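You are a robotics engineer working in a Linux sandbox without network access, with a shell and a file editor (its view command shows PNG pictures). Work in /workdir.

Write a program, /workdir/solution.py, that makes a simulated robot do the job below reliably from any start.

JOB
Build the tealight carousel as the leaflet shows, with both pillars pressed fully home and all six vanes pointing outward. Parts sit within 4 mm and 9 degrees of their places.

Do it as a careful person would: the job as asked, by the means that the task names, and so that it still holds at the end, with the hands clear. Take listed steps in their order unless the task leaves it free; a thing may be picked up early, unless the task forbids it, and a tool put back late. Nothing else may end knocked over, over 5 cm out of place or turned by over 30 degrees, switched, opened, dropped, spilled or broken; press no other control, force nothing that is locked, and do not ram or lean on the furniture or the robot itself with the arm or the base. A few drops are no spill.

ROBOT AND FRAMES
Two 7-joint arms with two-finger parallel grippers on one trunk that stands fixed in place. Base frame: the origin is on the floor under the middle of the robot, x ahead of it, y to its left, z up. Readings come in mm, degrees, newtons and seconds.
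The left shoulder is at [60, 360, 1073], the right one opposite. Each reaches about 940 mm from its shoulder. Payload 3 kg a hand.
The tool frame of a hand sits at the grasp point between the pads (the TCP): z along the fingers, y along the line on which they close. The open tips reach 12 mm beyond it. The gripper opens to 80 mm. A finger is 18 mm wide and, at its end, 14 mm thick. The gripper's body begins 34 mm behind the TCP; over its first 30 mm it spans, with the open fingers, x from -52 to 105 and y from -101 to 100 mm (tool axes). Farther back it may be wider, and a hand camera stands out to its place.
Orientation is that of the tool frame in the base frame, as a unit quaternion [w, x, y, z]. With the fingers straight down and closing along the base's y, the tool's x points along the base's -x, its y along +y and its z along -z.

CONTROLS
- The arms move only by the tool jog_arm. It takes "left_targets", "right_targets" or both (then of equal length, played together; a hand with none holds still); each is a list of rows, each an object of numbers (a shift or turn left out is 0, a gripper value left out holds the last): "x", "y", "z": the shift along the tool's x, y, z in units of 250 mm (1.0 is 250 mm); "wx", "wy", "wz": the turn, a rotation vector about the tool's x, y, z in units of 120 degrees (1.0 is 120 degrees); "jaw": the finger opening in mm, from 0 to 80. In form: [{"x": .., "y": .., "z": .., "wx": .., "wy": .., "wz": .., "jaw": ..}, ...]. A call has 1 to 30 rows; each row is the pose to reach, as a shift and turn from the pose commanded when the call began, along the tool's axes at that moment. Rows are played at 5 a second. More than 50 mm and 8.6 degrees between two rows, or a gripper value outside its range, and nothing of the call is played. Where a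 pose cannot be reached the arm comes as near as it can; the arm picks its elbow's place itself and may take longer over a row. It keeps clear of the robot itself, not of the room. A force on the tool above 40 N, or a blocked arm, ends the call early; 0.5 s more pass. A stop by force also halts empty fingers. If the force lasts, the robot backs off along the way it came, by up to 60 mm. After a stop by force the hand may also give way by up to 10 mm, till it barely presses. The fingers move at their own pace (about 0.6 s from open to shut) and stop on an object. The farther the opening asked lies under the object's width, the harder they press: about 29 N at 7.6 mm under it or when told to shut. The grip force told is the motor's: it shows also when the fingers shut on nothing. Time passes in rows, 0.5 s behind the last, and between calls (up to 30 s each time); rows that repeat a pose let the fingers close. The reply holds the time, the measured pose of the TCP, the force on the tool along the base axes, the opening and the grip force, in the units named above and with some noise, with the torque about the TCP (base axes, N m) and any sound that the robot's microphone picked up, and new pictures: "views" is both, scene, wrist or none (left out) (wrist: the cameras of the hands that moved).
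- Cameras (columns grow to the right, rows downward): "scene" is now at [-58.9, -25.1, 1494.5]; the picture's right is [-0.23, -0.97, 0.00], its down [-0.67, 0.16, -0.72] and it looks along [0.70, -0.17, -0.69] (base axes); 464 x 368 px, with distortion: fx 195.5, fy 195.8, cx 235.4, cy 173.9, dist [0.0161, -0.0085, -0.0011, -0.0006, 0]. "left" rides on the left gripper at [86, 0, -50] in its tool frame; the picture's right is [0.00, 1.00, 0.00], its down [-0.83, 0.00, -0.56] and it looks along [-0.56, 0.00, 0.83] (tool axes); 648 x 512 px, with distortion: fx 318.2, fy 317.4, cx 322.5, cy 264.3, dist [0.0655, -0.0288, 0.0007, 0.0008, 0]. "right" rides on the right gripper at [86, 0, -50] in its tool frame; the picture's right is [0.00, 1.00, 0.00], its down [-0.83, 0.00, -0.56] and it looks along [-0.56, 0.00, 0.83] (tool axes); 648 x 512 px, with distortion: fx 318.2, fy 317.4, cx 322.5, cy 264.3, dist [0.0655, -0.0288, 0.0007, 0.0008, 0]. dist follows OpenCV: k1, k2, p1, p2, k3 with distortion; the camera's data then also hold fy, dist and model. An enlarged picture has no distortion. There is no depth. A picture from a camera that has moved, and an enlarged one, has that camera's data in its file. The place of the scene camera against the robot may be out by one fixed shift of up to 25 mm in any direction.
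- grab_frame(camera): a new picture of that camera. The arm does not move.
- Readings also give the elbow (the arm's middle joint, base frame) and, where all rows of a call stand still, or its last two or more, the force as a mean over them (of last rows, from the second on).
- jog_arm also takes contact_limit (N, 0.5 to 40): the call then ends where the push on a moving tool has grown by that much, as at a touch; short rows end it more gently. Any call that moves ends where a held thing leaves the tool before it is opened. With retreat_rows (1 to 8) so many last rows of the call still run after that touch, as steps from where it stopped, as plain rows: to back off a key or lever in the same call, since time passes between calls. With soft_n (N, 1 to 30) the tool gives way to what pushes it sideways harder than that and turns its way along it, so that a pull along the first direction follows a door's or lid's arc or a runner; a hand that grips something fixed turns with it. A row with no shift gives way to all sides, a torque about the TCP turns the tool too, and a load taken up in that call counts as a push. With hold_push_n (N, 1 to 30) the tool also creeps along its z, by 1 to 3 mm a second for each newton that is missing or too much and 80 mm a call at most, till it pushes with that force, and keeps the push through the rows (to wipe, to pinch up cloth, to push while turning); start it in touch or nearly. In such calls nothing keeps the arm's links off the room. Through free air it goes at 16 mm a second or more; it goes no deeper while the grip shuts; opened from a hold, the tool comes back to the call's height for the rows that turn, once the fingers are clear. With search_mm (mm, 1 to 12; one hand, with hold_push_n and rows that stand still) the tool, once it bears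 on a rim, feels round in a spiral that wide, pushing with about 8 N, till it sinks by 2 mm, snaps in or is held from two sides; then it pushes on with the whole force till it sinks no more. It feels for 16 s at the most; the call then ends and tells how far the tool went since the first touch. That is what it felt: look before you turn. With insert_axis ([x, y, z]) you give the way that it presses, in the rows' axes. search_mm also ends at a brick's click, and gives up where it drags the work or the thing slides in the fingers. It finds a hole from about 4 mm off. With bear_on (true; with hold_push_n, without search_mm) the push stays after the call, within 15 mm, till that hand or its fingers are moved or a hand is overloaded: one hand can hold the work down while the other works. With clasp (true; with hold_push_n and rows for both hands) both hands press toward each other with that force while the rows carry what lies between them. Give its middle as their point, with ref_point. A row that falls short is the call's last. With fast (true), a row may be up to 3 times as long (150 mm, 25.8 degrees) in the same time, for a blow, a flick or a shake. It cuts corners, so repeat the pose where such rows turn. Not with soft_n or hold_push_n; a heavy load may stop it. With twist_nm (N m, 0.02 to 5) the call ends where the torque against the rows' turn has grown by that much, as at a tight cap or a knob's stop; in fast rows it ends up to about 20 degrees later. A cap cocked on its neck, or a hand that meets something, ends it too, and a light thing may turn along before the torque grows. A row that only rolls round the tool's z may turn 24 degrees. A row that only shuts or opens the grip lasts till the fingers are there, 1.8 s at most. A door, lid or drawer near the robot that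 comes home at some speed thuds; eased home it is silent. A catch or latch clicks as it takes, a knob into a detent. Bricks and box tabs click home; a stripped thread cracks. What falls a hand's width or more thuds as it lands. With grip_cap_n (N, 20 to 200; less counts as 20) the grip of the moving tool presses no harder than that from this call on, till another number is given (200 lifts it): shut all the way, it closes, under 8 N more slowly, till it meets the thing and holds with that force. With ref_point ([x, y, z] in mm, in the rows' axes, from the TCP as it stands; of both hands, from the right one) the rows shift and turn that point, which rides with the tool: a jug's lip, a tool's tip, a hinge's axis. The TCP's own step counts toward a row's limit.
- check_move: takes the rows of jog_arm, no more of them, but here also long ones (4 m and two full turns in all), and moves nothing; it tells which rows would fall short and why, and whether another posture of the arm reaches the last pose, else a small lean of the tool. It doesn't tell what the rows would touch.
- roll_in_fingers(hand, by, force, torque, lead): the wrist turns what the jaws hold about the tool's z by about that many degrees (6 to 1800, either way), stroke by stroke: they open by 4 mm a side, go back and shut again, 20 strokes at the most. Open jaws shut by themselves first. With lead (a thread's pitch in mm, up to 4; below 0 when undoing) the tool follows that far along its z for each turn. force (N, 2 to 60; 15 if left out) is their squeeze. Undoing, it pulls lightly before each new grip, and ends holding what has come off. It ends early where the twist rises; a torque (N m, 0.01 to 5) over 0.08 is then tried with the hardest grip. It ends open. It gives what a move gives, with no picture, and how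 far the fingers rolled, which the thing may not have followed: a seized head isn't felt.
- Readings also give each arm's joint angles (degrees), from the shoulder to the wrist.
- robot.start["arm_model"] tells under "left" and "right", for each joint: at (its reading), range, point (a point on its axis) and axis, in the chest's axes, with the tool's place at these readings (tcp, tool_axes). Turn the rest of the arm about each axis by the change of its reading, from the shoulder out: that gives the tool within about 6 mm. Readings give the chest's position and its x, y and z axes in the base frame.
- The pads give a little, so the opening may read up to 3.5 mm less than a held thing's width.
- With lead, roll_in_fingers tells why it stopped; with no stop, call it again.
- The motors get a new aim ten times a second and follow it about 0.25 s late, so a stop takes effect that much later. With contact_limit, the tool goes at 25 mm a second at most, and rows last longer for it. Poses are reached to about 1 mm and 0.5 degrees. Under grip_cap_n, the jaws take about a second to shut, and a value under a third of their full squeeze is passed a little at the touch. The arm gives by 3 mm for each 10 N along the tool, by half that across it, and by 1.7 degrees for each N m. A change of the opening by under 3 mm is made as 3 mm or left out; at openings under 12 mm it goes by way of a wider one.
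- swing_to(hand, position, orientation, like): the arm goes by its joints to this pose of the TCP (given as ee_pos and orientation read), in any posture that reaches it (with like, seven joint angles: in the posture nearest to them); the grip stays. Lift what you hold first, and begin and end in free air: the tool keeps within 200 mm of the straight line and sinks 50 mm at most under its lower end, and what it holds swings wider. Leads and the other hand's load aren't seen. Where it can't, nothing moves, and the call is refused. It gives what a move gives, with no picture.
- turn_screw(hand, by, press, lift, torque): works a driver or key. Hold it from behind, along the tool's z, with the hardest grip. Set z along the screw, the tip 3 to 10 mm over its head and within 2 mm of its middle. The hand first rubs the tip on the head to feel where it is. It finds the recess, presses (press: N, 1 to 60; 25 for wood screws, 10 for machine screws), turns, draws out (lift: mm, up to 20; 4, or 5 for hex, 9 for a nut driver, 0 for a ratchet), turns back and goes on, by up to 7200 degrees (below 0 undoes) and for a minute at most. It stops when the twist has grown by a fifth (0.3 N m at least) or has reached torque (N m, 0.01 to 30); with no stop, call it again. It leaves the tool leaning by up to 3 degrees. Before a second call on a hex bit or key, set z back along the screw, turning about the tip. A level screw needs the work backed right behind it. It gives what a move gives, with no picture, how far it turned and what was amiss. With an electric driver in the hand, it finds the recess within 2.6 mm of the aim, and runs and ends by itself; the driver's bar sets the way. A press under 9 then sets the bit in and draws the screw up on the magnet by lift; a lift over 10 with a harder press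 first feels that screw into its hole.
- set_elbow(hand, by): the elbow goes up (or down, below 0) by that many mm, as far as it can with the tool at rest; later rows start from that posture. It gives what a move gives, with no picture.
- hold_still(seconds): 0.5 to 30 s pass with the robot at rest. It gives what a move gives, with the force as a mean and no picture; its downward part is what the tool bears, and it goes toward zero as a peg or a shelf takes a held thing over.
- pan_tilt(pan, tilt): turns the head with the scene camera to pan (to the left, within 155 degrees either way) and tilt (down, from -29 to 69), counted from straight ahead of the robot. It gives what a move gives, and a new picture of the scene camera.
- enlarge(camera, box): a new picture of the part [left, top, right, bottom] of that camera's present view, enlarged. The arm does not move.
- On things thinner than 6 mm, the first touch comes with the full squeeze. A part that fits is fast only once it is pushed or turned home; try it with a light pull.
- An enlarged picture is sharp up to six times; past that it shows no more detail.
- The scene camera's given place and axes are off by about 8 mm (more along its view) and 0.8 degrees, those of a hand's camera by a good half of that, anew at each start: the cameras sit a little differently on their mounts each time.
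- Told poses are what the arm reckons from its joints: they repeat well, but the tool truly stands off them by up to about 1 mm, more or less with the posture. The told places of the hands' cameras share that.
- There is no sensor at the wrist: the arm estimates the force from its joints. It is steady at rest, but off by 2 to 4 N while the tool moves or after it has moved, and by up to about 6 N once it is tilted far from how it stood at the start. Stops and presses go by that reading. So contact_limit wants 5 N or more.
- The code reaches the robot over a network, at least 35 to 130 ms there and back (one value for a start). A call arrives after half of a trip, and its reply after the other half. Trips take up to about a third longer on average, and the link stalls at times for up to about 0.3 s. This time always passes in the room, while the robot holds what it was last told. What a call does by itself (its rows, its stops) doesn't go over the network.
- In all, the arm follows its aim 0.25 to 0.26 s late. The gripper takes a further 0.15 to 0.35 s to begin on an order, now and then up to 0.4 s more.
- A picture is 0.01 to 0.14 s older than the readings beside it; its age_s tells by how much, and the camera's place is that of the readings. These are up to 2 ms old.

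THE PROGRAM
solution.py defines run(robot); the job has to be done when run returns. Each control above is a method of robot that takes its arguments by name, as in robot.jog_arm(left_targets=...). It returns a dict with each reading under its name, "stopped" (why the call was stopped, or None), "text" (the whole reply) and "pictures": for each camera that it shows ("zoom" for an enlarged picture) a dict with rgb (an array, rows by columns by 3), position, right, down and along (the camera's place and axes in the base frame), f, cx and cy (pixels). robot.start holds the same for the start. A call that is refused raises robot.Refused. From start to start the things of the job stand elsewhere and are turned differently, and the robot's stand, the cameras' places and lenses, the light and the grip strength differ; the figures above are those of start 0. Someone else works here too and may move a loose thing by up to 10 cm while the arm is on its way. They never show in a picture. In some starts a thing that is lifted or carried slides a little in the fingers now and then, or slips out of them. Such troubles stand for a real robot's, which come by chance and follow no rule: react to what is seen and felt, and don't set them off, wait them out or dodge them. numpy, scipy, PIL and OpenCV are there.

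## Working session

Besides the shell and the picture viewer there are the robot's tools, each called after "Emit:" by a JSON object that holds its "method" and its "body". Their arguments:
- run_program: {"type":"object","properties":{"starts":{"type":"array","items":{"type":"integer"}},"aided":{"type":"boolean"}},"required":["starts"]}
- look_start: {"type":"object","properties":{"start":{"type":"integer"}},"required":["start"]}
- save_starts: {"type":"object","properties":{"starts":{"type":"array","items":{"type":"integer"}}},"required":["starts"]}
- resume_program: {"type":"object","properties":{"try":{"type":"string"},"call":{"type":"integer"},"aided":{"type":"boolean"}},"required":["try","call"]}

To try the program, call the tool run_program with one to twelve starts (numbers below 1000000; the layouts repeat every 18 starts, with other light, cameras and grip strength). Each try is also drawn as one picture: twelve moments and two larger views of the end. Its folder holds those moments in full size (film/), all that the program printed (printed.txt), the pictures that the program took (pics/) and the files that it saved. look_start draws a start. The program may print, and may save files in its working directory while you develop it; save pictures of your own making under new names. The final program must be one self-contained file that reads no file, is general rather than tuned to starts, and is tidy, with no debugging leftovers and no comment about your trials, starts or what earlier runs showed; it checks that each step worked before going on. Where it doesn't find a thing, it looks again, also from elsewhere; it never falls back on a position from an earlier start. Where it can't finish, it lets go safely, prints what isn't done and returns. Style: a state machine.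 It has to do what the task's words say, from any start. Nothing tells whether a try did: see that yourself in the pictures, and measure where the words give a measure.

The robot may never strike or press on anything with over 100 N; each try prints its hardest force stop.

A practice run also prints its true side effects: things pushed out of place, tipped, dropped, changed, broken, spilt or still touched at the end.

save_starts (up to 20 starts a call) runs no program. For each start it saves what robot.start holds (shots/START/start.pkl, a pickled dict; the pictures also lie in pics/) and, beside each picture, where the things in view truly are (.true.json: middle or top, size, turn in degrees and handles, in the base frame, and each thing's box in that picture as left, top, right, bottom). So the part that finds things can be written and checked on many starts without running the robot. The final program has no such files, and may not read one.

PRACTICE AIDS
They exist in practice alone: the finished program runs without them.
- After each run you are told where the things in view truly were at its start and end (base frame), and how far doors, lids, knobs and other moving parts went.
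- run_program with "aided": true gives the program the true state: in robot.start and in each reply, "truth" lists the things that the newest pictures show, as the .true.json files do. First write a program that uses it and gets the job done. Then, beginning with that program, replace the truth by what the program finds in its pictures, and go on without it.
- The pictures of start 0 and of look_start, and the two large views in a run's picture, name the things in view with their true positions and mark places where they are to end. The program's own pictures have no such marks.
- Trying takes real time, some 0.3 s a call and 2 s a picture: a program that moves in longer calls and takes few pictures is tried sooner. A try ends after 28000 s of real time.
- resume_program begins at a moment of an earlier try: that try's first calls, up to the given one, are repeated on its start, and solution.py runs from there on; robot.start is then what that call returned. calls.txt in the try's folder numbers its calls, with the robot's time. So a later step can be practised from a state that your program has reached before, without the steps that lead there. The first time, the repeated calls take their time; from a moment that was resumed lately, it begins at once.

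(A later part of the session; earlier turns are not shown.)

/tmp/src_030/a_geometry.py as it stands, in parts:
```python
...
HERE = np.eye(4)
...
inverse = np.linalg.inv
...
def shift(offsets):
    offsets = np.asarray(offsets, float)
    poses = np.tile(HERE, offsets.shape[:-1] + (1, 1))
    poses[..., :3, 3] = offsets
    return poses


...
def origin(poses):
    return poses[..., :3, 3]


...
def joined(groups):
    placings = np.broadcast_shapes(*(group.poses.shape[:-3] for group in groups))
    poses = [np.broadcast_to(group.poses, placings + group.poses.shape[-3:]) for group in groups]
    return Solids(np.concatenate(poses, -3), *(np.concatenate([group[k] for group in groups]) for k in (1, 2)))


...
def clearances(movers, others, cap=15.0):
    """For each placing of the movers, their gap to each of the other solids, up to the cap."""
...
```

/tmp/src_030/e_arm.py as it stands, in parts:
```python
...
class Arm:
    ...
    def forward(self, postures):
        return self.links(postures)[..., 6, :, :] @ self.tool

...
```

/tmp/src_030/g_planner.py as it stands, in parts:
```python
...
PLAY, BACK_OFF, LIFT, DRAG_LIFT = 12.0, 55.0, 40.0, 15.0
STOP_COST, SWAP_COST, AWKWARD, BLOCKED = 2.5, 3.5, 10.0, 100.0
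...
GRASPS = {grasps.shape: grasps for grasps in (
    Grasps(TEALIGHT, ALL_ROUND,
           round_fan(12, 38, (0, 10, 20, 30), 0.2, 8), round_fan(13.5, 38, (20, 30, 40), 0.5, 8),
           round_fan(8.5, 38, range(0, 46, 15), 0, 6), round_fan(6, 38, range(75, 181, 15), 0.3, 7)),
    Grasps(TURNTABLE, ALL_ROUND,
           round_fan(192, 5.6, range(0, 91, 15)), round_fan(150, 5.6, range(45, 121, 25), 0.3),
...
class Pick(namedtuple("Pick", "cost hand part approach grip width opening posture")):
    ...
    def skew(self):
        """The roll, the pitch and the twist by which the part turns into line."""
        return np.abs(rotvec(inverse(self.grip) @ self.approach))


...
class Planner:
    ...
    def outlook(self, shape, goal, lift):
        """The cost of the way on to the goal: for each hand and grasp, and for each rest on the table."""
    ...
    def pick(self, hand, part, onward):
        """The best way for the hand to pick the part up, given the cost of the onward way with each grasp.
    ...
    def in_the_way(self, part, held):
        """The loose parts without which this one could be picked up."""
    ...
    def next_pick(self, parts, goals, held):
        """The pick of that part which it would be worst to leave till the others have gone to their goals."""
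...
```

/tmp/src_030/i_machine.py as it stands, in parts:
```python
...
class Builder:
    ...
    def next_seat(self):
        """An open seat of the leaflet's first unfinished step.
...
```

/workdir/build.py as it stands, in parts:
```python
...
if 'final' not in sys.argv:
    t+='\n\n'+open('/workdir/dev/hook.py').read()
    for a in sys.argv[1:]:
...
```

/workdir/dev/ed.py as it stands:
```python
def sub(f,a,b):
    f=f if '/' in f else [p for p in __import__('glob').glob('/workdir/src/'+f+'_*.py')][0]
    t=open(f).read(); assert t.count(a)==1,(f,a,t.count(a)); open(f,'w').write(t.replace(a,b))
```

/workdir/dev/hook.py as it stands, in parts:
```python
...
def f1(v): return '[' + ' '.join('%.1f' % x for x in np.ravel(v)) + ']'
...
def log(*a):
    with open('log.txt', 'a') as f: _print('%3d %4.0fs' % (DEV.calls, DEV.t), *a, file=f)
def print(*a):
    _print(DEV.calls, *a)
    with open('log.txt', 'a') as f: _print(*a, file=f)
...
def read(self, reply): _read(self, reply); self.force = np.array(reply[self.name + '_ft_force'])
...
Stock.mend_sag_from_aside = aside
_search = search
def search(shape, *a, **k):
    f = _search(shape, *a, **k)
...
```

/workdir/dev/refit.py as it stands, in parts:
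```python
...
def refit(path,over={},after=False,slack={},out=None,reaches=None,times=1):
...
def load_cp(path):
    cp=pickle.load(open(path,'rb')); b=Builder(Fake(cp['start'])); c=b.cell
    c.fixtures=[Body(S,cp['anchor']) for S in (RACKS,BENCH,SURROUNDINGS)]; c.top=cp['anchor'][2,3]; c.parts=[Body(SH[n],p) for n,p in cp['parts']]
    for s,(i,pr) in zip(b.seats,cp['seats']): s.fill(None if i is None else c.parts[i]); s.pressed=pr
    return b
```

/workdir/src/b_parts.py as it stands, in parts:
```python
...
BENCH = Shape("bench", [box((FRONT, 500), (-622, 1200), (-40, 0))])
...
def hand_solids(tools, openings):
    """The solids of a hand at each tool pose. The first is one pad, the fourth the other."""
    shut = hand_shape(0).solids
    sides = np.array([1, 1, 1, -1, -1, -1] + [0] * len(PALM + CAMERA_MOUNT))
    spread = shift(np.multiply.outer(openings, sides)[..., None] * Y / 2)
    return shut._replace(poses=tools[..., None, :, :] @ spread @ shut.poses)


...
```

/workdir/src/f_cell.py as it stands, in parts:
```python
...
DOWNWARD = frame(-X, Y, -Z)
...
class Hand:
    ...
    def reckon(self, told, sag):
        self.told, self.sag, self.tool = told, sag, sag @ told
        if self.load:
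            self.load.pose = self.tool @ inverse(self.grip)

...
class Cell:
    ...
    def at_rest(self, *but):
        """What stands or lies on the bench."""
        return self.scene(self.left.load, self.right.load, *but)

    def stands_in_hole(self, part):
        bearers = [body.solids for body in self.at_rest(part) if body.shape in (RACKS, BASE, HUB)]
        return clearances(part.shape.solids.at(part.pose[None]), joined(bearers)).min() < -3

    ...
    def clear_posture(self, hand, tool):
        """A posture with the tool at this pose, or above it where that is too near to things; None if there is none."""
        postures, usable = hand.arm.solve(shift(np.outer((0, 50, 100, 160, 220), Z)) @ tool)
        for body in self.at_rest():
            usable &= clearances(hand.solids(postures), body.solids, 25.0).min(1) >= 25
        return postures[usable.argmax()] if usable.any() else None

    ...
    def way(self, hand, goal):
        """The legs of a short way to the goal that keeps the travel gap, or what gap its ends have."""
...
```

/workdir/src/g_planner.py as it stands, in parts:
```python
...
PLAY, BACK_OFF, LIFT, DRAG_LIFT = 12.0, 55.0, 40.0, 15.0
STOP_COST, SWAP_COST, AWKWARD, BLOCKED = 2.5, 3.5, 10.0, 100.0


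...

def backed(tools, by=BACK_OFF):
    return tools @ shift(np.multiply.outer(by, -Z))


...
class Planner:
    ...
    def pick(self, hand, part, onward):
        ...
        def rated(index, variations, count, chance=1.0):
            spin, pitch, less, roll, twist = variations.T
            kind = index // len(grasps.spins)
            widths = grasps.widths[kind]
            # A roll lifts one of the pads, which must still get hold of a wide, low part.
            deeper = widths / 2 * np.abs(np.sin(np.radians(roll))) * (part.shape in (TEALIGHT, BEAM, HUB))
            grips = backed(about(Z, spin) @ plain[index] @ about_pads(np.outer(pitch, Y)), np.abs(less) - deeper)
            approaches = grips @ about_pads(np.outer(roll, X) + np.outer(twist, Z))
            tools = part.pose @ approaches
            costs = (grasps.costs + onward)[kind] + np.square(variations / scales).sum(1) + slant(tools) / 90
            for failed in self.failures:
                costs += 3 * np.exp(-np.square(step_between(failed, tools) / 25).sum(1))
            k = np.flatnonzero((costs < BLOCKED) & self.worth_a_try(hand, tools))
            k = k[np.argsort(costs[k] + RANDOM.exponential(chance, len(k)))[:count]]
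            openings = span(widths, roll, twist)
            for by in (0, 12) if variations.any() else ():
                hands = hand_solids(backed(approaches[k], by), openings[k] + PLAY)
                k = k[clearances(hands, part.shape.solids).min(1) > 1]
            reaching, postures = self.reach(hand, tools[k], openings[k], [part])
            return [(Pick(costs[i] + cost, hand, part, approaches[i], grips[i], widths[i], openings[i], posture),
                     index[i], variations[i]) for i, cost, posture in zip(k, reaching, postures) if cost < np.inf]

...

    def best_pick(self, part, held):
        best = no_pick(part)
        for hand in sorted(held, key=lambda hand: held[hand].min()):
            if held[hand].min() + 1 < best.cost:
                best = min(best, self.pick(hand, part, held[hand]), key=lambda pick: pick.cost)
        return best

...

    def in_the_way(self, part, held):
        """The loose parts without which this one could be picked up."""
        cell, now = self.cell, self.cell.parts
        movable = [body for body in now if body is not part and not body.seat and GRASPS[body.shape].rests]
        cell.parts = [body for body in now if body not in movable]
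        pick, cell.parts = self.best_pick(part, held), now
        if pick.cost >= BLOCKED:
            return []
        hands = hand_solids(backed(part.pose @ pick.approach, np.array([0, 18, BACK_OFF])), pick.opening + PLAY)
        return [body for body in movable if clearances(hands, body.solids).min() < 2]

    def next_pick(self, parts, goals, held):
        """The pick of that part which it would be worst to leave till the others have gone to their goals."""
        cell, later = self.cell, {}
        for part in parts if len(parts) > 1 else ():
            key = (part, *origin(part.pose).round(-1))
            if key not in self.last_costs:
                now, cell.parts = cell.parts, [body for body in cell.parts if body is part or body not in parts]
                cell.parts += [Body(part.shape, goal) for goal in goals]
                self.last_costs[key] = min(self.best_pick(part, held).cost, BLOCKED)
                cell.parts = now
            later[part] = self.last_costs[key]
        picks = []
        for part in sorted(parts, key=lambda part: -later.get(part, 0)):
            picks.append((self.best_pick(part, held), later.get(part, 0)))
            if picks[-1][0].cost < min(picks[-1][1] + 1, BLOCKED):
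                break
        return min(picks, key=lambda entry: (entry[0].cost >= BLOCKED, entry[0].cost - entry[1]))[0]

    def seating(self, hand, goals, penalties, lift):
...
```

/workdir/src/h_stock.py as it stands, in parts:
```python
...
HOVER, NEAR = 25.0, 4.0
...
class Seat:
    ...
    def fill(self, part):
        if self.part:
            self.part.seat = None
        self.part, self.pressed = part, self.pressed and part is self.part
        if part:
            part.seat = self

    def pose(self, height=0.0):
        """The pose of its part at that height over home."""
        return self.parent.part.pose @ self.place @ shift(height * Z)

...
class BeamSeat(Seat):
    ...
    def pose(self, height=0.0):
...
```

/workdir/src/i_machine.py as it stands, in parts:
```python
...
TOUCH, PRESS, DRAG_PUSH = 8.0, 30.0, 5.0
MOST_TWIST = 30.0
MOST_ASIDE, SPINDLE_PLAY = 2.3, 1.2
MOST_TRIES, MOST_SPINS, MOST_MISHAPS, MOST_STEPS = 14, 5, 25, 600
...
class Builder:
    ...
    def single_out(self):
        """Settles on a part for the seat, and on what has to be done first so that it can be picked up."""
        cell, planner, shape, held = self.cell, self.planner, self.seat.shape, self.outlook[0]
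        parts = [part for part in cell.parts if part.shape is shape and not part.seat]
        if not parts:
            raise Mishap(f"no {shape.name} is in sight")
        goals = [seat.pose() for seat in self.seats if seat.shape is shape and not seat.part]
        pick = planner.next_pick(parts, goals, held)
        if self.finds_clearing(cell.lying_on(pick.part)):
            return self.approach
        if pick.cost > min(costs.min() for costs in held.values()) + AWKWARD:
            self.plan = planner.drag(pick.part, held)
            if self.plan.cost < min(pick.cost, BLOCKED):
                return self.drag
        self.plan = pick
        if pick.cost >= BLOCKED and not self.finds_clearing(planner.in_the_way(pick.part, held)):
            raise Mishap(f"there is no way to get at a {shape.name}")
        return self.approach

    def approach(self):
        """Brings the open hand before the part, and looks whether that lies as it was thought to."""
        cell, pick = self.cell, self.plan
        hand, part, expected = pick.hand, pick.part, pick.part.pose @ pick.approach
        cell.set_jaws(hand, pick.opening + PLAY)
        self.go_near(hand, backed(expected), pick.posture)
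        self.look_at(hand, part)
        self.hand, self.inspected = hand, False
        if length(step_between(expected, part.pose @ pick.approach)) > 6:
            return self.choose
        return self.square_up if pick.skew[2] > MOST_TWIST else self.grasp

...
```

View /workdir/dev/mont.png

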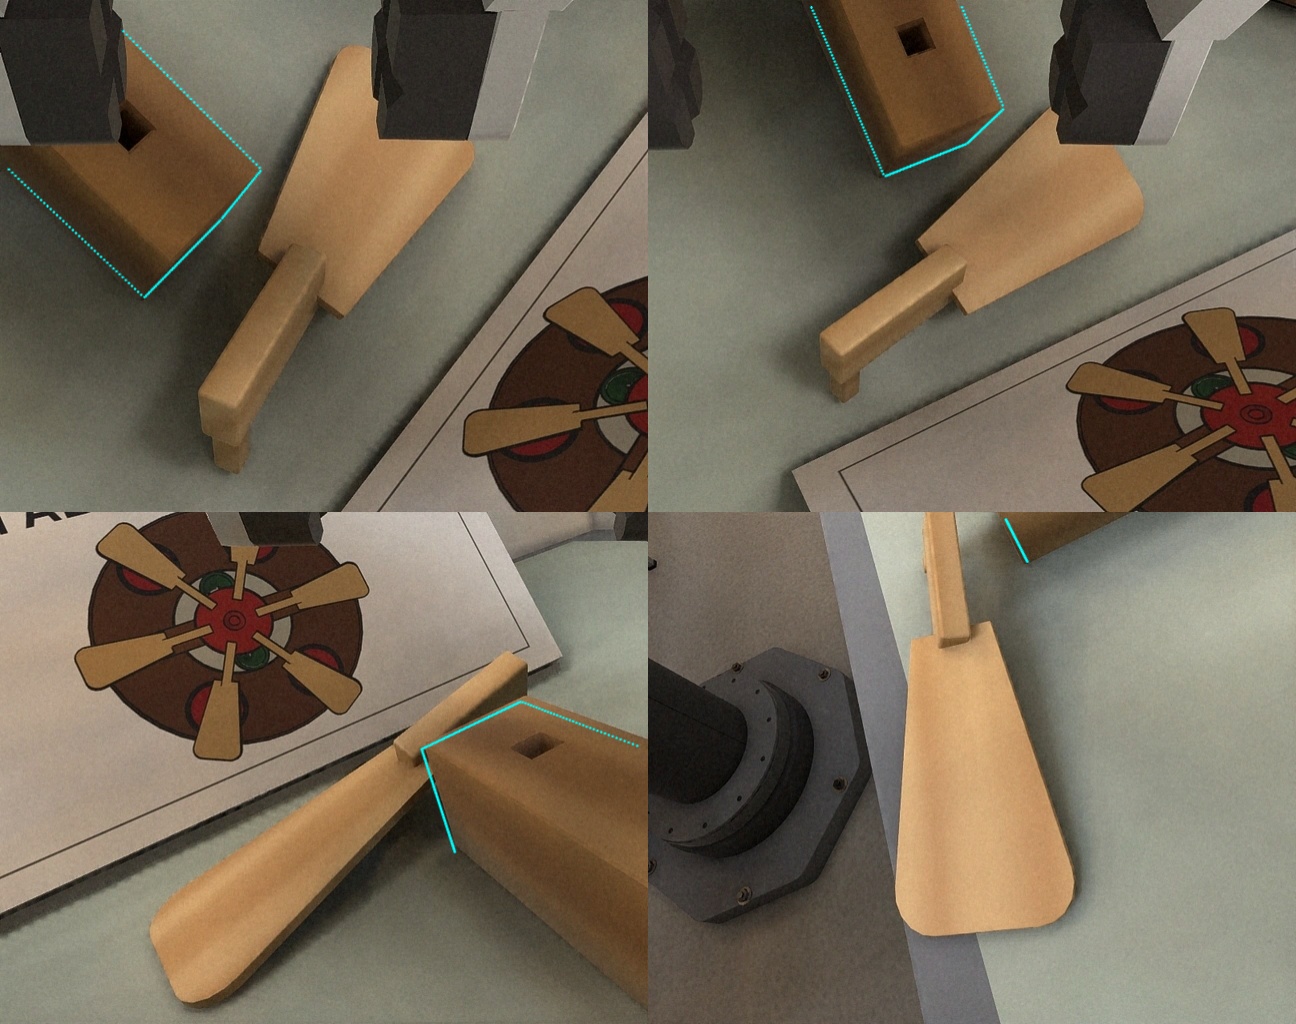

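```bash
cd /workdir && python3 - <<'E'
exec(open('/workdir/dev/ed.py').read())
sub('i','MOST_TWIST = 30.0\n','')
sub('g','''STOP_COST, SWAP_COST, AWKWARD, BLOCKED = 2.5, 3.5, 10.0, 100.0
''','''STOP_COST, SWAP_COST, TIGHT, AWKWARD, BLOCKED = 2.5, 3.5, 4.0, 10.0, 100.0
MOST_TWIST = 30.0
''')
sub('g','''            for failed in self.failures:
''','''            costs += STOP_COST * (np.abs(twist) > MOST_TWIST)
            for failed in self.failures:
''')
sub('g','''    def best_pick(self, part, held):''','''    def eased(self, pick):
        """The pick with the open fingers shifted aside within their play, away from what they have to pass."""
        cell, part = self.cell, pick.part
        asides = np.arange(-3, 3.1, 0.5) * (not cell.stands_in_hole(part))
        approaches = pick.approach @ shift(np.outer(asides, Y))
        others, costs = joined([body.solids for body in cell.at_rest(part)]), np.square(asides / 4)
        for by in range(0, 31, 5):
            hands = hand_solids(backed(part.pose @ approaches, by), pick.opening + PLAY)
            costs += np.exp(-clearances(hands, others) / 2).sum(1) + np.exp(-clearances(hands, part.solids).min(1))
        return pick._replace(approach=approaches[costs.argmin()])

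    def best_pick(self, part, held):''')
sub('g','''    def in_the_way(self, part, held):
        """The loose parts without which this one could be picked up."""
        cell, now = self.cell, self.cell.parts
        movable = [body for body in now if body is not part and not body.seat and GRASPS[body.shape].rests]
        cell.parts = [body for body in now if body not in movable]
        pick, cell.parts = self.best_pick(part, held), now
        if pick.cost >= BLOCKED:
            return []
''','''    def in_the_way(self, part, held, bodies, bound=BLOCKED):
        """Those of the bodies without which the part could be picked up at a cost under the bound."""
        cell, now = self.cell, self.cell.parts
        movable = [body for body in bodies if body is not part and not body.seat and GRASPS[body.shape].rests]
        cell.parts = [body for body in now if body not in movable]
        pick, cell.parts = self.best_pick(part, held), now
        if pick.cost >= bound:
            return []
''')
sub('g','''        """The pick of that part which it would be worst to leave till the others have gone to their goals."""
''','''        """The pick of the part that it would be worst to leave till last, or of one that stands in its way."""
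''')
sub('g','''        return min(picks, key=lambda entry: (entry[0].cost >= BLOCKED, entry[0].cost - entry[1]))[0]
''','''        pick = min(picks, key=lambda entry: (entry[0].cost >= BLOCKED, entry[0].cost - entry[1]))[0]
        if len(parts) == 1 or pick.cost < least_cost(held) + TIGHT:
            return pick
        neighbours = self.in_the_way(pick.part, held, parts, min(pick.cost - 2, BLOCKED))
        return min([pick] + [self.best_pick(part, held) for part in neighbours], key=lambda pick: pick.cost)
''')
sub('g','''def backed(tools''','''def least_cost(held):
    return min(costs.min() for costs in held.values())


def backed(tools''')
sub('i','if pick.cost > min(costs.min() for costs in held.values()) + AWKWARD:','if pick.cost > least_cost(held) + AWKWARD:')
sub('i','planner.in_the_way(pick.part, held)','planner.in_the_way(pick.part, held, cell.parts)')
sub('i','''        return self.square_up if pick.skew[2]''','''        self.plan = self.planner.eased(pick)
        return self.square_up if pick.skew[2]''')
h=open('dev/hook.py').read()
h=h.replace("_search = search\n","""_eased = Planner.eased
def eased(self, pick):
    p = _eased(self, pick); y = (inverse(pick.approach) @ p.approach)[1, 3]
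    if abs(y) > 0.7: log('   eased %.1f' % y)
    return p
Planner.eased = eased
_search = search
""")
open('dev/hook.py','w').write(h)
E
grep -n "def clearances" -A32 src/a_geometry.py; cat > dev/t88.py <<'E'
exec(open('/workdir/dev/refit.py').read())
b=load_cp(sys.argv[1]); c=b.cell
for h,q in zip(c.hands,[(610,440),(610,-440)]):
    h.posture=c.clear_posture(h,shift((540,q[1],1060))@DOWNWARD); h.reckon(h.arm.forward(h.posture),HERE)
for _ in range(int(sys.argv[2])):
    seat=b.seat=b.next_seat(); held,lying=b.planner.outlook(seat.shape, seat.pose(), seat.depth + HOVER)
    parts=[p for p in c.parts if p.shape is seat.shape and not p.seat]; goals=[s.pose() for s in b.seats if s.shape is seat.shape and not s.part]
    k=b.planner.next_pick(parts,goals,held); p=k.part
    def gap(k):
        o=joined([x.solids for x in c.at_rest(p) if x.shape is not BENCH]); H=hand_solids(backed(p.pose@k.approach,np.arange(0,40.)),k.opening+PLAY)
        return '%.1f/%.1f'%(clearances(H,o).min(),clearances(H,p.solids).min())
    print(f1(origin(p.pose)),'pick %.1f'%k.cost,k.hand.name,f1(origin(p.pose@k.approach)),k.width,f1(k.skew),gap(k),gap(b.planner.eased(k)))
    p.pose=seat.pose(); seat.fill(p)
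E
python3 dev/t88.py runs/032_start37/cp625.pkl 6;  python3 dev/t88.py runs/032_start37/cp748.pkl 1; python3 dev/lg.py 032_start42 240 345 | grep -v 'LEG\|sag' | cut -c1-200
```

```text
153:def clearances(movers, others, cap=15.0):
154-    """For each placing of the movers, their gap to each of the other solids, up to the cap."""
155-    count = len(movers.poses)
156-    gaps = np.full((count, len(others.halves)), cap)
157-    poses = np.broadcast_to(others.poses, (count,) + others.poses.shape[-3:])
158-    pairs = [np.zeros((3, 0), int)]
159-    centres, reaches = np.ascontiguousarray(origin(movers.poses)), np.square(length(movers.halves) + cap)
160-    for k, half in enumerate(others.halves):
161-        outside = np.maximum(np.abs((centres - origin(poses[:, k, None])) @ poses[:, k, :3, :3]) - half, 0)
162-        placing, mover = np.nonzero(np.einsum("pmi,pmi->pm", outside, outside) < reaches)
163-        pairs.append([placing, mover, np.full(len(mover), k)])
164-    pairs = np.hstack(pairs)
165-    for start in range(0, pairs.shape[1], 4000):
166-        placing, mover, k = pairs[:, start:start + 4000]
167-        a = Solids(movers.poses[placing, mover], movers.halves[mover], movers.roundings[mover])
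168-        b = Solids(poses[placing, k], others.halves[k], others.roundings[k])
169-        np.minimum.at(gaps, (placing, k), separation(a, b))
170-    return gaps
171-
172-
173-class Lump:
174-    """A convex piece of one colour: the hull of some points, which are given in the frame of the pose."""
175-
176-    def __init__(self, points, colour=None, pose=HERE, rounding=0.0):
177-        low, high = points.min(0), points.max(0)
178-        half = (high - low) / 2
179-        self.solids = Solids(pose @ shift([low + half]), half[None], np.array([min(rounding, *half[:2])]))
180-        self.colour = colour
181-        hull = ConvexHull(carry(pose, points))
182-        self.corners = hull.points[hull.vertices]
183-        self.triangles = hull.points[hull.simplices]
184-        self.planes = np.unique(hull.equations.round(5), axis=0)
185-        self.centre, self.radius = origin(self.solids.poses[0]), length(half)
[936.8 -448.6 751.6] pick 12.8 right [927.4 -443.6 764.6] 6.5 [11.3 0.0 45.3] 1.3/5.9 1.3/5.9
[829.2 -410.2 764.3] pick 2.1 right [829.1 -423.7 777.6] 6.5 [0.5 0.0 0.0] 2.2/5.9 2.2/5.9
[777.1 -410.1 764.5] pick 1.7 right [777.0 -422.8 777.4] 6.5 [0.0 0.0 0.0] 1.3/5.8 1.3/5.8
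[583.1 -411.2 752.0] pick 3.2 right [583.3 -427.8 762.4] 6.5 [18.0 0.0 3.9] 1.9/4.6 1.9/4.6
[725.2 -410.1 764.5] pick 1.0 right [724.9 -424.4 777.5] 6.5 [0.0 0.0 0.0] 2.1/5.8 2.1/5.8
[673.1 -410.0 764.6] pick 0.9 right [672.8 -424.3 777.6] 6.5 [0.0 0.0 0.0] 2.2/5.8 2.2/5.8
[926.4 -430.5 752.3] pick 5.1 right [918.0 -419.7 763.7] 6.5 [0.4 0.0 29.4] 1.4/4.6 2.6/4.1
== 032_start42
240 m033 turn 0.91 [0.6 0.1 0.2 0.1 0 0.6] drift 
245 slide right off [0 1.2 -0.5 0 0 0] F [-1.1 -0.7 -2.1] [-1.0 -1.5 -4.0]
247 m034 turn 0.88 [-0.8 0 0.2 -0.2 0.5 0] drift 
While in state 'single_out': there is no way to get at a tree.
247 RECOVER 
247 SURVEY 
280 confirm: gone [] moved [('tree', '[1.5 -0.8 -1.1 0.1 1.0 0.4]')]
280 parts 20 seated 7 top 740.0 [795.0 -25.2 740.0]
280 APPROACH left tree cost 15.2 at [904.1 101.2 782.6] tilt 40 w 21.0 skew [36.6 0 0] part tilt 0
287 m035 tree 0.87 [-0.5 -0.1 0.4 -1.5 0.2 -0.2] drift 
292 m036 tree 0.74 [1.1 0 0.8 -0.4 4.9 0] drift 
292 PUT_DOWN left cost 6.4 opening 19.4
299 m037 tree 0.75 [0.3 0 0 0 -0.5 0] drift 
300 slide left off [1.1 0.2 1.2 -0.1 -0.1 0] F [-0.1 0.7 -0.3] [-0.5 1.2 5.0]
302 APPROACH right tree cost 1.4 at [610.0 -95.0 780.5] tilt 20 w 21.0 skew [0 0 0] part tilt 0
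311 m038 tree 0.91 [0.2 0 0.1 -0.8 0.2 0] drift 
312 slide right off [0.6 -1.0 -0.3 0 -0.2 -0.2] F [-3.1 -2.1 -4.3] [-0.6 1.0 -2.2]
316 m039 tree 0.84 [-0.2 0.1 -0.8 0.1 1.2 0] drift 
316 INSERT right cost 0.9 opening 19.9
328 m040 turn 0.94 [-0.4 -0.2 0.1 -0.3 -0.1 -0.1] | tree 0.76 [0 0.1 0.3 0.1 -0.4 0] misfit [1.0 30.9 0.5] drift [-0.2 0 0.1]
332 mend right [1.8 1.7 -0.1]
332 m041 turn 0.92 [1.7 1.3 0.1 -0.2 0.1 0.4] | tree 0.77 [0.3 0 -0.3 0.1 0.1 0] misfit [1.0 10.4 0.1] drift [0.6 0.1 -0.3]
336 m042 turn 0.91 [0.1 0.3 0 0 -0.2 0] | tree 0.78 [0 0 0 0 0.1 0] misfit [0.4 10.4 0.2] drift [0.5 0.2 -0.3]
337 slide right off [-0.3 -0.2 0.4 0 -0.4 -0.1] F [-1.0 -0.1 -1.3] [-2.7 1.4 3.3]
342 m043 turn 0.93 [0.3 0.1 0 0.2 -0.6 -0.2] | tree 0.86 [0.3 -0.1 0.2 -0.3 -0.3 0.4] misfit [0.4 0.5 0.5] drift [0.6 0.2 -0.2]
342 APPROACH right pillar cost 0.2 at [750.3 -25.0 891.4] tilt 0 w 19.0 skew [0 0 0] part tilt 0
```

```bash
cd /workdir && ls && wc -l src/*.py && ls runs | tail -30 && cat dev/t88.py
```

```text
build.py
dev
log.txt
pics
runs
shots
solution.py
src
start0
surv
tab.py
   220 src/a_geometry.py
   242 src/b_parts.py
   219 src/c_vision.py
   207 src/d_search.py
   112 src/e_arm.py
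   318 src/f_cell.py
   504 src/g_planner.py
   341 src/h_stock.py
   414 src/i_machine.py
  2577 total
029_start21
029_start23
029_start24
029_start25
029_start26
029_start28
029_start30
029_start31
029_start35
030_start36
030_start37
030_start38
030_start39
030_start40
030_start42
030_start45
030_start47
030_start49
030_start50
031_start37
032_start36
032_start37
032_start38
032_start39
032_start40
032_start42
032_start45
032_start47
032_start49
032_start50
exec(open('/workdir/dev/refit.py').read())
b=load_cp(sys.argv[1]); c=b.cell
for h,q in zip(c.hands,[(610,440),(610,-440)]):
    h.posture=c.clear_posture(h,shift((540,q[1],1060))@DOWNWARD); h.reckon(h.arm.forward(h.posture),HERE)
for _ in range(int(sys.argv[2])):
    seat=b.seat=b.next_seat(); held,lying=b.planner.outlook(seat.shape, seat.pose(), seat.depth + HOVER)
    parts=[p for p in c.parts if p.shape is seat.shape and not p.seat]; goals=[s.pose() for s in b.seats if s.shape is seat.shape and not s.part]
    k=b.planner.next_pick(parts,goals,held); p=k.part
    def gap(k):
        o=joined([x.solids for x in c.at_rest(p) if x.shape is not BENCH]); H=hand_solids(backed(p.pose@k.approach,np.arange(0,40.)),k.opening+PLAY)
        return '%.1f/%.1f'%(clearances(H,o).min(),clearances(H,p.solids).min())
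    print(f1(origin(p.pose)),'pick %.1f'%k.cost,k.hand.name,f1(origin(p.pose@k.approach)),k.width,f1(k.skew),gap(k),gap(b.planner.eased(k)))
    p.pose=seat.pose(); seat.fill(p)
```

```bash
cd /workdir && cat src/h_stock.py
```

```text
# ---------------------------------------------------------------------------------------------------------------------
# The leaflet: which part goes where, in its order
# ---------------------------------------------------------------------------------------------------------------------

HOVER, NEAR = 25.0, 4.0
RING_DEPTH, PIN_DEPTH, TRUNK_DEPTH, SPINDLE_DEPTH = 4.5, 20.7, 6.0, 15.7
PIN_HEIGHT = PILLAR.corners[:, 2].max() - PILLAR_HEIGHT
KIT = {BASE: 1, PILLAR: 2, TURNTABLE: 1, HUB: 1, TEALIGHT: 4, FINIAL: 2, VANE: 6, BEAM: 1, TREE: 2}


class Seat:
    """The place of a part on the part in the parent seat. The depth is how far the two slide into each other."""

    def __init__(self, shape, parent=None, place=HERE, depth=0.0):
        self.shape, self.parent, self.place, self.depth = shape, parent, place, depth
        self.guides, self.gates, self.children = [parent], [depth], []
        self.part, self.pressed = None, False
        if parent:
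            parent.children.append(self)

    @property
    def done(self):
        return self.part is not None and (self.pressed or self.shape is not PILLAR)

    def fill(self, part):
        if self.part:
            self.part.seat = None
        self.part, self.pressed = part, self.pressed and part is self.part
        if part:
            part.seat = self

    def pose(self, height=0.0):
        """The pose of its part at that height over home."""
        return self.parent.part.pose @ self.place @ shift(height * Z)

    def sights(self):
        """The points that have to be in view while the part goes in."""
        rim = circle(22, 6, corners=8) if self.shape is TEALIGHT else circle(8, 4, corners=4)
        heights = (2, HOVER, HOVER + 5, HOVER + 10) if self.shape is FINIAL else (2, HOVER)
        return carry(self.pose(self.depth), [*np.outer(heights, Z), *rim])

    def misfit(self, pose):
        """How far aside, how high and how askew a part at this pose is."""
        spins = GRASPS[self.shape].spins
        steps = step_between(self.pose() @ spins, pose)
        step = steps[length(steps[:, 3:]).argmin()]
        return length(step[:2]), step[2], length(step[3:5] if spins is ALL_ROUND else step[3:])

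    def holds(self, part):
        """Whether the part sits in it. One that has been seen to do so from close by gets the benefit of the doubt."""
        aside, height, askew = np.divide(self.misfit(part.pose), 1.8 if part is self.part else 1)
        return aside < 2.5 and askew < 7 and -4 < height < (self.depth if self.shape is PILLAR else 2.5)

    @property
    def drop(self):
        """How high over home its part may be let go."""
        return {PILLAR: self.depth / 2, TEALIGHT: self.depth - 1.5}.get(self.shape, min(self.gates[-1] / 3, 4.5))


class BeamSeat(Seat):
    """The beam first passes the spindle's tip, wherever that leans, and then the pins of the pillars."""

    def __init__(self, base, turntable, pillars):
        place = shift((BASE_TOP + PILLAR_HEIGHT) * Z)
        super().__init__(BEAM, base, place, SPINDLE_TOP - PIN_DEPTH - PILLAR_HEIGHT)
        self.guides, self.gates = [turntable, *pillars], [self.depth, PIN_HEIGHT]

    def pose(self, height=0.0):
        turntable, *pillars = (seat.part for seat in self.guides)
        pins = np.array([carry(pillar.pose, (PILLAR_HEIGHT + PIN_HEIGHT) * Z)[0] for pillar in pillars])
        along = unit((pins[1] - pins[0]) * (1, 1, 0))
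        pose = frame(along, np.cross(Z, along), Z, pins.mean(0) + (height - PIN_HEIGHT) * Z)
        if height > self.depth - 15:
            pose[:2, 3] = carry(turntable.pose, SPINDLE_TOP * Z)[0, :2]
        return pose

    def sights(self):
        pins = carry(self.pose(), [(x, 0, z) for x in (-PILLAR_X, 0, PILLAR_X) for z in (4, PIN_HEIGHT + 2)])
        return np.vstack([pins, super().sights()])


class HubSeat(Seat):
    """The hub rides on the spindle's tip, but how it is turned counts against the base."""

    def pose(self, height=0.0):
        pose = super().pose(height)
        return pose @ about(Z, heading(inverse(pose) @ self.parent.parent.part.pose))


def leaflet():
    base = Seat(BASE)
    tealights = [Seat(TEALIGHT, base, shift((*xy, BASE_TOP + RING_HEIGHT - RING_DEPTH)), RING_DEPTH) for xy in RINGS]
    turntable = Seat(TURNTABLE, base, shift((BASE_TOP - PIN_DEPTH) * Z) @ about(Z, 90.0), PIN_DEPTH)
    trees = [Seat(TREE, turntable, shift((x, 0, DISC_TOP - TRUNK_DEPTH)), TRUNK_DEPTH) for x in (-TREE_X, TREE_X)]
    pillars = [Seat(PILLAR, base, shift((x, 0, BASE_TOP)), -PILLAR.corners[:, 2].min()) for x in (-PILLAR_X, PILLAR_X)]
    beam = BeamSeat(base, turntable, pillars)
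    finials = [Seat(FINIAL, pillar, shift((PILLAR_HEIGHT + BEAM_TOP) * Z), PIN_HEIGHT - BEAM_TOP) for pillar in pillars]
    hub = HubSeat(HUB, turntable, shift((SPINDLE_TOP - SPINDLE_DEPTH) * Z), SPINDLE_DEPTH)
    vanes = [Seat(VANE, hub, place, -VANE.corners[:, 2].min()) for place in VANE_SEATS]
    return [base, *tealights, turntable, *trees, *pillars, beam, *finials, hub, *vanes]


# ---------------------------------------------------------------------------------------------------------------------
# Taking stock: where everything is
# ---------------------------------------------------------------------------------------------------------------------

USUAL_TOP = 740.0
IN_REACH = np.array([(530, -660), (980, 200.0)])
SURE, WELL_SEEN, SEEN = 0.8, 0.68, 0.53

# How far a thing may be from where it is thought to be.
RESTING, LET_GO = (3, 3, 0.8, 2, 2, 6), (1.5, 1.5, 1.5, 4, 4, 4)
IN_FINGERS, ASKEW_IN_FINGERS = (1.5, 0.4, 1.5, 0.7, 6, 0.7), (2, 1, 2, 5, 6, 3)
BUILT_IN = {BASE: (1.5, 1.5, 0.4, 0.1, 0.1, 1), TURNTABLE: (1, 1, 0.5, 1, 1, 5), PILLAR: (1, 1, 0.5, 0.4, 0.4, 0.01),
            HUB: (1.5, 1.5, 0.8, 2, 2, 5)}

# Hand, place of the tool, its turn and its lean: first counted from the robot, then from the racks.
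FIRST_LOOKS = [("left", (640, 180, 1050), 0, 0), ("right", (630, -160, 1050), 0, 0),
               ("right", (630, -380, 1050), 0, 0), ("left", (640, 0, 1050), 0, 0)]
CLOSER_LOOKS = [("left", (5, 155, 310), 180, 15), ("left", (-35, 125, 310), -90, 0), ("right", (-15, -435, 300), 0, 0),
                ("right", (-35, -355, 310), -88, 0), ("right", (-25, -205, 310), 88, 0)]


class Stock:
    """Keeps the cell's knowledge of the bench in step with the pictures."""

    def __init__(self, cell, seats):
        self.cell, self.seats, self.surveys = cell, seats, 0

    def survey(self):
        """Looks over the whole bench, from other places each time, and accounts for all parts."""
        cell = self.cell
        views = self.overlook(FIRST_LOOKS, np.zeros(3))
        calibrated = bool(cell.fixtures)
        if not calibrated:
            for hand in cell.hands:
                self.learn_camera(hand, [view for view in views if view.hand == hand.name])
            self.find_bench(views)
        views += self.overlook(CLOSER_LOOKS, origin(cell.fixtures[0].pose))
        self.surveys += 1
        if calibrated:
            self.reconcile(views)
        self.confirm(views)
        self.assign(views)
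        for shape in KIT:
            while self.is_missing(shape) and any(self.find(shape, views) for _ in range(3)):
                if not calibrated and shape in (BASE, PILLAR, HUB):
                    self.calibrate(views)
        if not calibrated:
            self.calibrate(views)
        self.assign(views)

    def overlook(self, looks, anchor):
        cell, views = self.cell, []
        for name, place, yaw, lean in looks:
            hand = getattr(cell, name)
            jitter = RANDOM.uniform(-1, 1, 6) * (30, 30, 0, 0, 0, 25) * min(self.surveys, 1)
            tool = nudged(shift(anchor + place) @ about(Y, -lean) @ about(Z, yaw) @ DOWNWARD, jitter)
            posture = cell.clear_posture(hand, tool)
            if posture is not None and cell.try_travel(hand, posture):
                view = cell.look(hand)
                view.blockers += [Body(holder.load.shape, holder.load.pose) for holder in cell.hands if holder.load]
                view.pads = Body(OPEN_PADS, hand.tool)
                views.append(view)
        return views

    @staticmethod
    def learn_camera(hand, views):
        """Finds the camera's colour cast from the mat, and roughly its true place from the hand's own pads."""
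        spots = np.column_stack([RANDOM.uniform((570, -500), (900, 50), (3000, 2)), np.full(3000, USUAL_TOP)])
        pixels = [view.project(spots)[0] for view in views]
        colours = [sample(view.rgb, at[None])[0, view.shows(at)] for view, at in zip(views, pixels)]
        tones = chroma(np.concatenate(colours))
        hand.cast = np.median(tones[tones.sum(1) < np.percentile(tones.sum(1), 20) + 0.12], axis=0)
        for view in views:
            view.cast = hand.cast
        offsets = np.array(list(itertools.product((-6, 0, 6), repeat=3)))
        hand.mount_error = hand.mount_error @ camera_error([view.pads for view in views], views, [], offsets)

    def register(self, hand, *parts):
        """Finds the hand's sag by a look at the parts, or else at what has been built."""
        parts = parts or [seat.part for seat in self.seats if seat.part and seat.shape not in (TREE, VANE)]
        view = self.cell.look(hand, np.vstack([around(part.centre, part.shape.radius + 8) for part in parts]))
        offsets = np.array(list(itertools.product((-6, 0, 6), (-6, 0, 6), (0,))))
        error = camera_error(parts, [view], self.cell.scene(), offsets)
        hand.reckon(hand.told, hand.camera @ error @ inverse(hand.camera) @ hand.sag)

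    def find_bench(self, views):
        found = search(RACKS, views, [], IN_REACH, shift(USUAL_TOP * Z))
        if found.score < SURE - 0.2:
            self.surveys += 1
            raise Mishap("the racks are not in sight")
        self.cell.fixtures = [Body(shape, found.pose) for shape in (RACKS, BENCH, SURROUNDINGS)]
        self.calibrate(views)

    def calibrate(self, views):
        """Fits the cameras' places on the hands together with all that has been found."""
        cell, racks = self.cell, self.cell.fixtures[0]
        evidence = [Evidence(view, RACKS, cell.parts) for view in views]
        finds = [on_edges(RACKS, racks.pose @ shift(x * X), views, evidence, cell.parts, (3, 3, 2, 0.1, 0.1, 1))
                 for x in (-8, 0, 8)]
        racks.pose = max(finds, key=lambda find: find.score).pose
        loose = {body: (5, 5, 4, 0.1, 0.1, 3) if body.shape in (RACKS, BASE) else (4, 4, 3, 2, 2, 5)
                 for body in [racks] + cell.parts} | {view.pads: FIXED for view in views}
        errors = fit(loose, views, cell.scene(), (6.0, 3.0, 2.0, 1.2), mounts=True)[1]
        for hand in cell.hands:
            hand.mount_error = hand.mount_error @ errors[hand.name]
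        for view in views:
            view.pose = view.pose @ errors[view.hand]
        undersides = [carry(body.pose, body.shape.corners)[:, 2].min() for body in [racks] + cell.parts]
        cell.top = np.percentile(undersides, 35)
        for body in cell.fixtures:
            body.pose = shift((*origin(racks.pose)[:2], cell.top))

    def reconcile(self, views):
        """Shifts the views till they agree on where the things are, for the arms sag differently in each posture."""
        bodies = [Body(body.shape, body.pose) for body in self.cell.at_rest()]
        loose = {body: (3, 3, 2, 1, 1, 3) for body in bodies if body.shape.pieces}
        fit(loose, views, bodies, (4.0, 2.0, 1.0), {view.hand: 1.5 for view in views})
        for view in views:
            view.pose = view.fitted

    def find(self, shape, views):
        """Adds the likeliest further part of this shape, if the views leave little doubt of it."""
        cell = self.cell
        area = origin(cell.fixtures[0].pose)[:2] + np.array([(-260, -620), (185, 200)])
        found = search(shape, views, cell.at_rest(), area, cell.fixtures[0].pose)
        if found.score > SURE:
            cell.parts.append(Body(shape, found.pose))
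        return found.score > SURE

    def confirm(self, views):
        """Fits the parts where they were last seen, and forgets those that are no longer there."""
        cell = self.cell
        built = [seat.part for seat in self.seats if seat.part]
        for part in built + [part for part in cell.parts if part not in built and part.grip is None]:
            if part.shape is BASE and not self.is_there(part, views):
                part.move_to(search(BASE, views, cell.at_rest(*built), IN_REACH, cell.fixtures[0].pose).pose)
            if part.seat and part.shape in (BASE, TURNTABLE, HUB):
                self.align(part, views)
            if not self.is_there(part, views):
                cell.parts.remove(part)

    def is_there(self, part, views):
        """Whether the views show the part's outline. If so, it is fitted to that."""
        before = part.pose
        seen = fit({part: BUILT_IN.get(part.shape, RESTING) if part.seat else RESTING}, views, self.cell.at_rest(),
                   (4.0, 2.0, 1.0))[0][part] > SEEN
        if not seen:
            part.move_to(before)
        return seen

    def align(self, part, views):
        """Finds how a round part is turned: by what is built on it, or else by its holes."""
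        riders = [rider for rider in part.riders if rider.shape in (TEALIGHT, TREE, VANE)]
        if riders:
            evidence = [Evidence(view, riders[0].shape, self.cell.at_rest(*riders)) for view in views]
            yaws = np.arange(-180, 180.0)
            poses = part.pose @ about(Z, yaws)
            scores = np.mean([rating(rider.shape, poses @ inverse(part.pose) @ rider.pose, evidence, 4.0)
                              for rider in riders], 0)
            part.move_to(poses[(scores - 0.03 * (yaws != 0) - np.abs(yaws) / 1800).argmax()])
        else:
            part.move_to(spun(part.shape, part.pose, views))

    def assign(self, views):
        """Tells from the parts' poses which seats are filled, and looks in the open ones for parts that are missing."""
        cell = self.cell
        for seat in self.seats:
            parts = [part for part in cell.at_rest() if part.shape is seat.shape]
            if seat.parent:
                ready = all(guide.part for guide in seat.guides)
                parts = [part for part in parts if ready and seat.holds(part)]
                if ready and not parts and self.is_missing(seat.shape):
                    part = Body(seat.shape, seat.pose())
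                    parts = [part] if self.is_there(part, views) and seat.holds(part) else []
                    cell.parts += parts
            seat.fill(parts[0] if parts else None)

    def is_missing(self, shape):
        return sum(part.shape is shape for part in self.cell.parts) < KIT[shape]

    def measure(self, loose, hands, points, reach=3.0):
        """Fits the loose parts to close-ups of the points, as the first of the hands reckons. Returns their support."""
        cell = self.cell
        views = [cell.look(hand, points) for hand in hands]
        drift = {hand.name: 1.2 for hand in hands[1:]} | {hands[0].name: 0.05}
        if len(hands) > 1:
            over_pins = hands[0].load and hands[0].load.shape is BEAM
            (self.mend_sag_from_aside if over_pins else self.mend_sag)(hands, loose, views, drift)
        for part in loose:
            catch_up(part, loose[part], views, cell.scene(), drift)
        support = fit(loose, views, cell.scene(), np.geomspace(reach, 0.6, 3), drift)[0]
        for hand in cell.hands:
            if hand.load in loose:
                hand.take(hand.load)
        return support

    def mend_sag(self, hands, loose, views, drift):
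        """Shifts the first hand, step by step, for as long as that makes the cameras agree better."""
        cell, hand, sag = self.cell, hands[0], hands[0].sag
        poses, axes = {part: part.pose for part in cell.parts}, hand.camera[:3, :3]

        def try_out(steps):
            for part, pose in poses.items():
                part.pose = pose
            self.set_sag(hands, shift(2.5 * axes @ steps) @ sag, views)

        @functools.cache
        def agreement(steps):
            try_out(steps)
            support = list(fit(loose, views, cell.scene(), drift=drift)[0].values())
            return np.mean(support) - 0.015 * length(np.array(steps)) - 0.1 * (min(support) < SEEN and any(steps))

        best = (0, 0, 0)
        for _ in range(3 * int(agreement(best) < 0.88)):
            best = max(map(tuple, best + np.vstack([np.zeros(3), np.eye(3), -np.eye(3)])), key=agreement)
        try_out(best)

    def mend_sag_from_aside(self, hands, loose, views, drift):
        """Shifts the first hand as the second one's camera tells, for the beam hides the pillars from its own."""
        hand, beam, scene = hands[0], hands[0].load, self.cell.scene()
        catch_up(beam, loose[beam], views, scene, drift)
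        fit({beam: loose[beam]}, views[:1], scene, drift=drift)
        hand.take(beam)
        error = beam_error(beam, [part for part in loose if part.shape is PILLAR], views[1], scene, drift)
        self.set_sag(hands, shift(error) @ hand.sag, views)

    def set_sag(self, hands, sag, views):
        """Gives the first hand this sag, and keeps the hands' views in step."""
        hands[0].reckon(hands[0].told, sag)
        for view, hand in zip(views, hands):
            view.pose, view.blockers = hand.camera, self.cell.blockers(hand)

    def keep_in_place(self, bearer, pose, loose):
        """Puts what the bearer seems to have moved down to the sag of the hands, so the reckoning doesn't creep."""
        back = pose @ inverse(bearer.pose) if bearer.shape is BASE else shift(origin(pose) - origin(bearer.pose))
        for part in loose:
            part.move_to(back @ part.pose, loose)
        for hand in self.cell.hands:
            hand.reckon(hand.told, back @ hand.sag)
```

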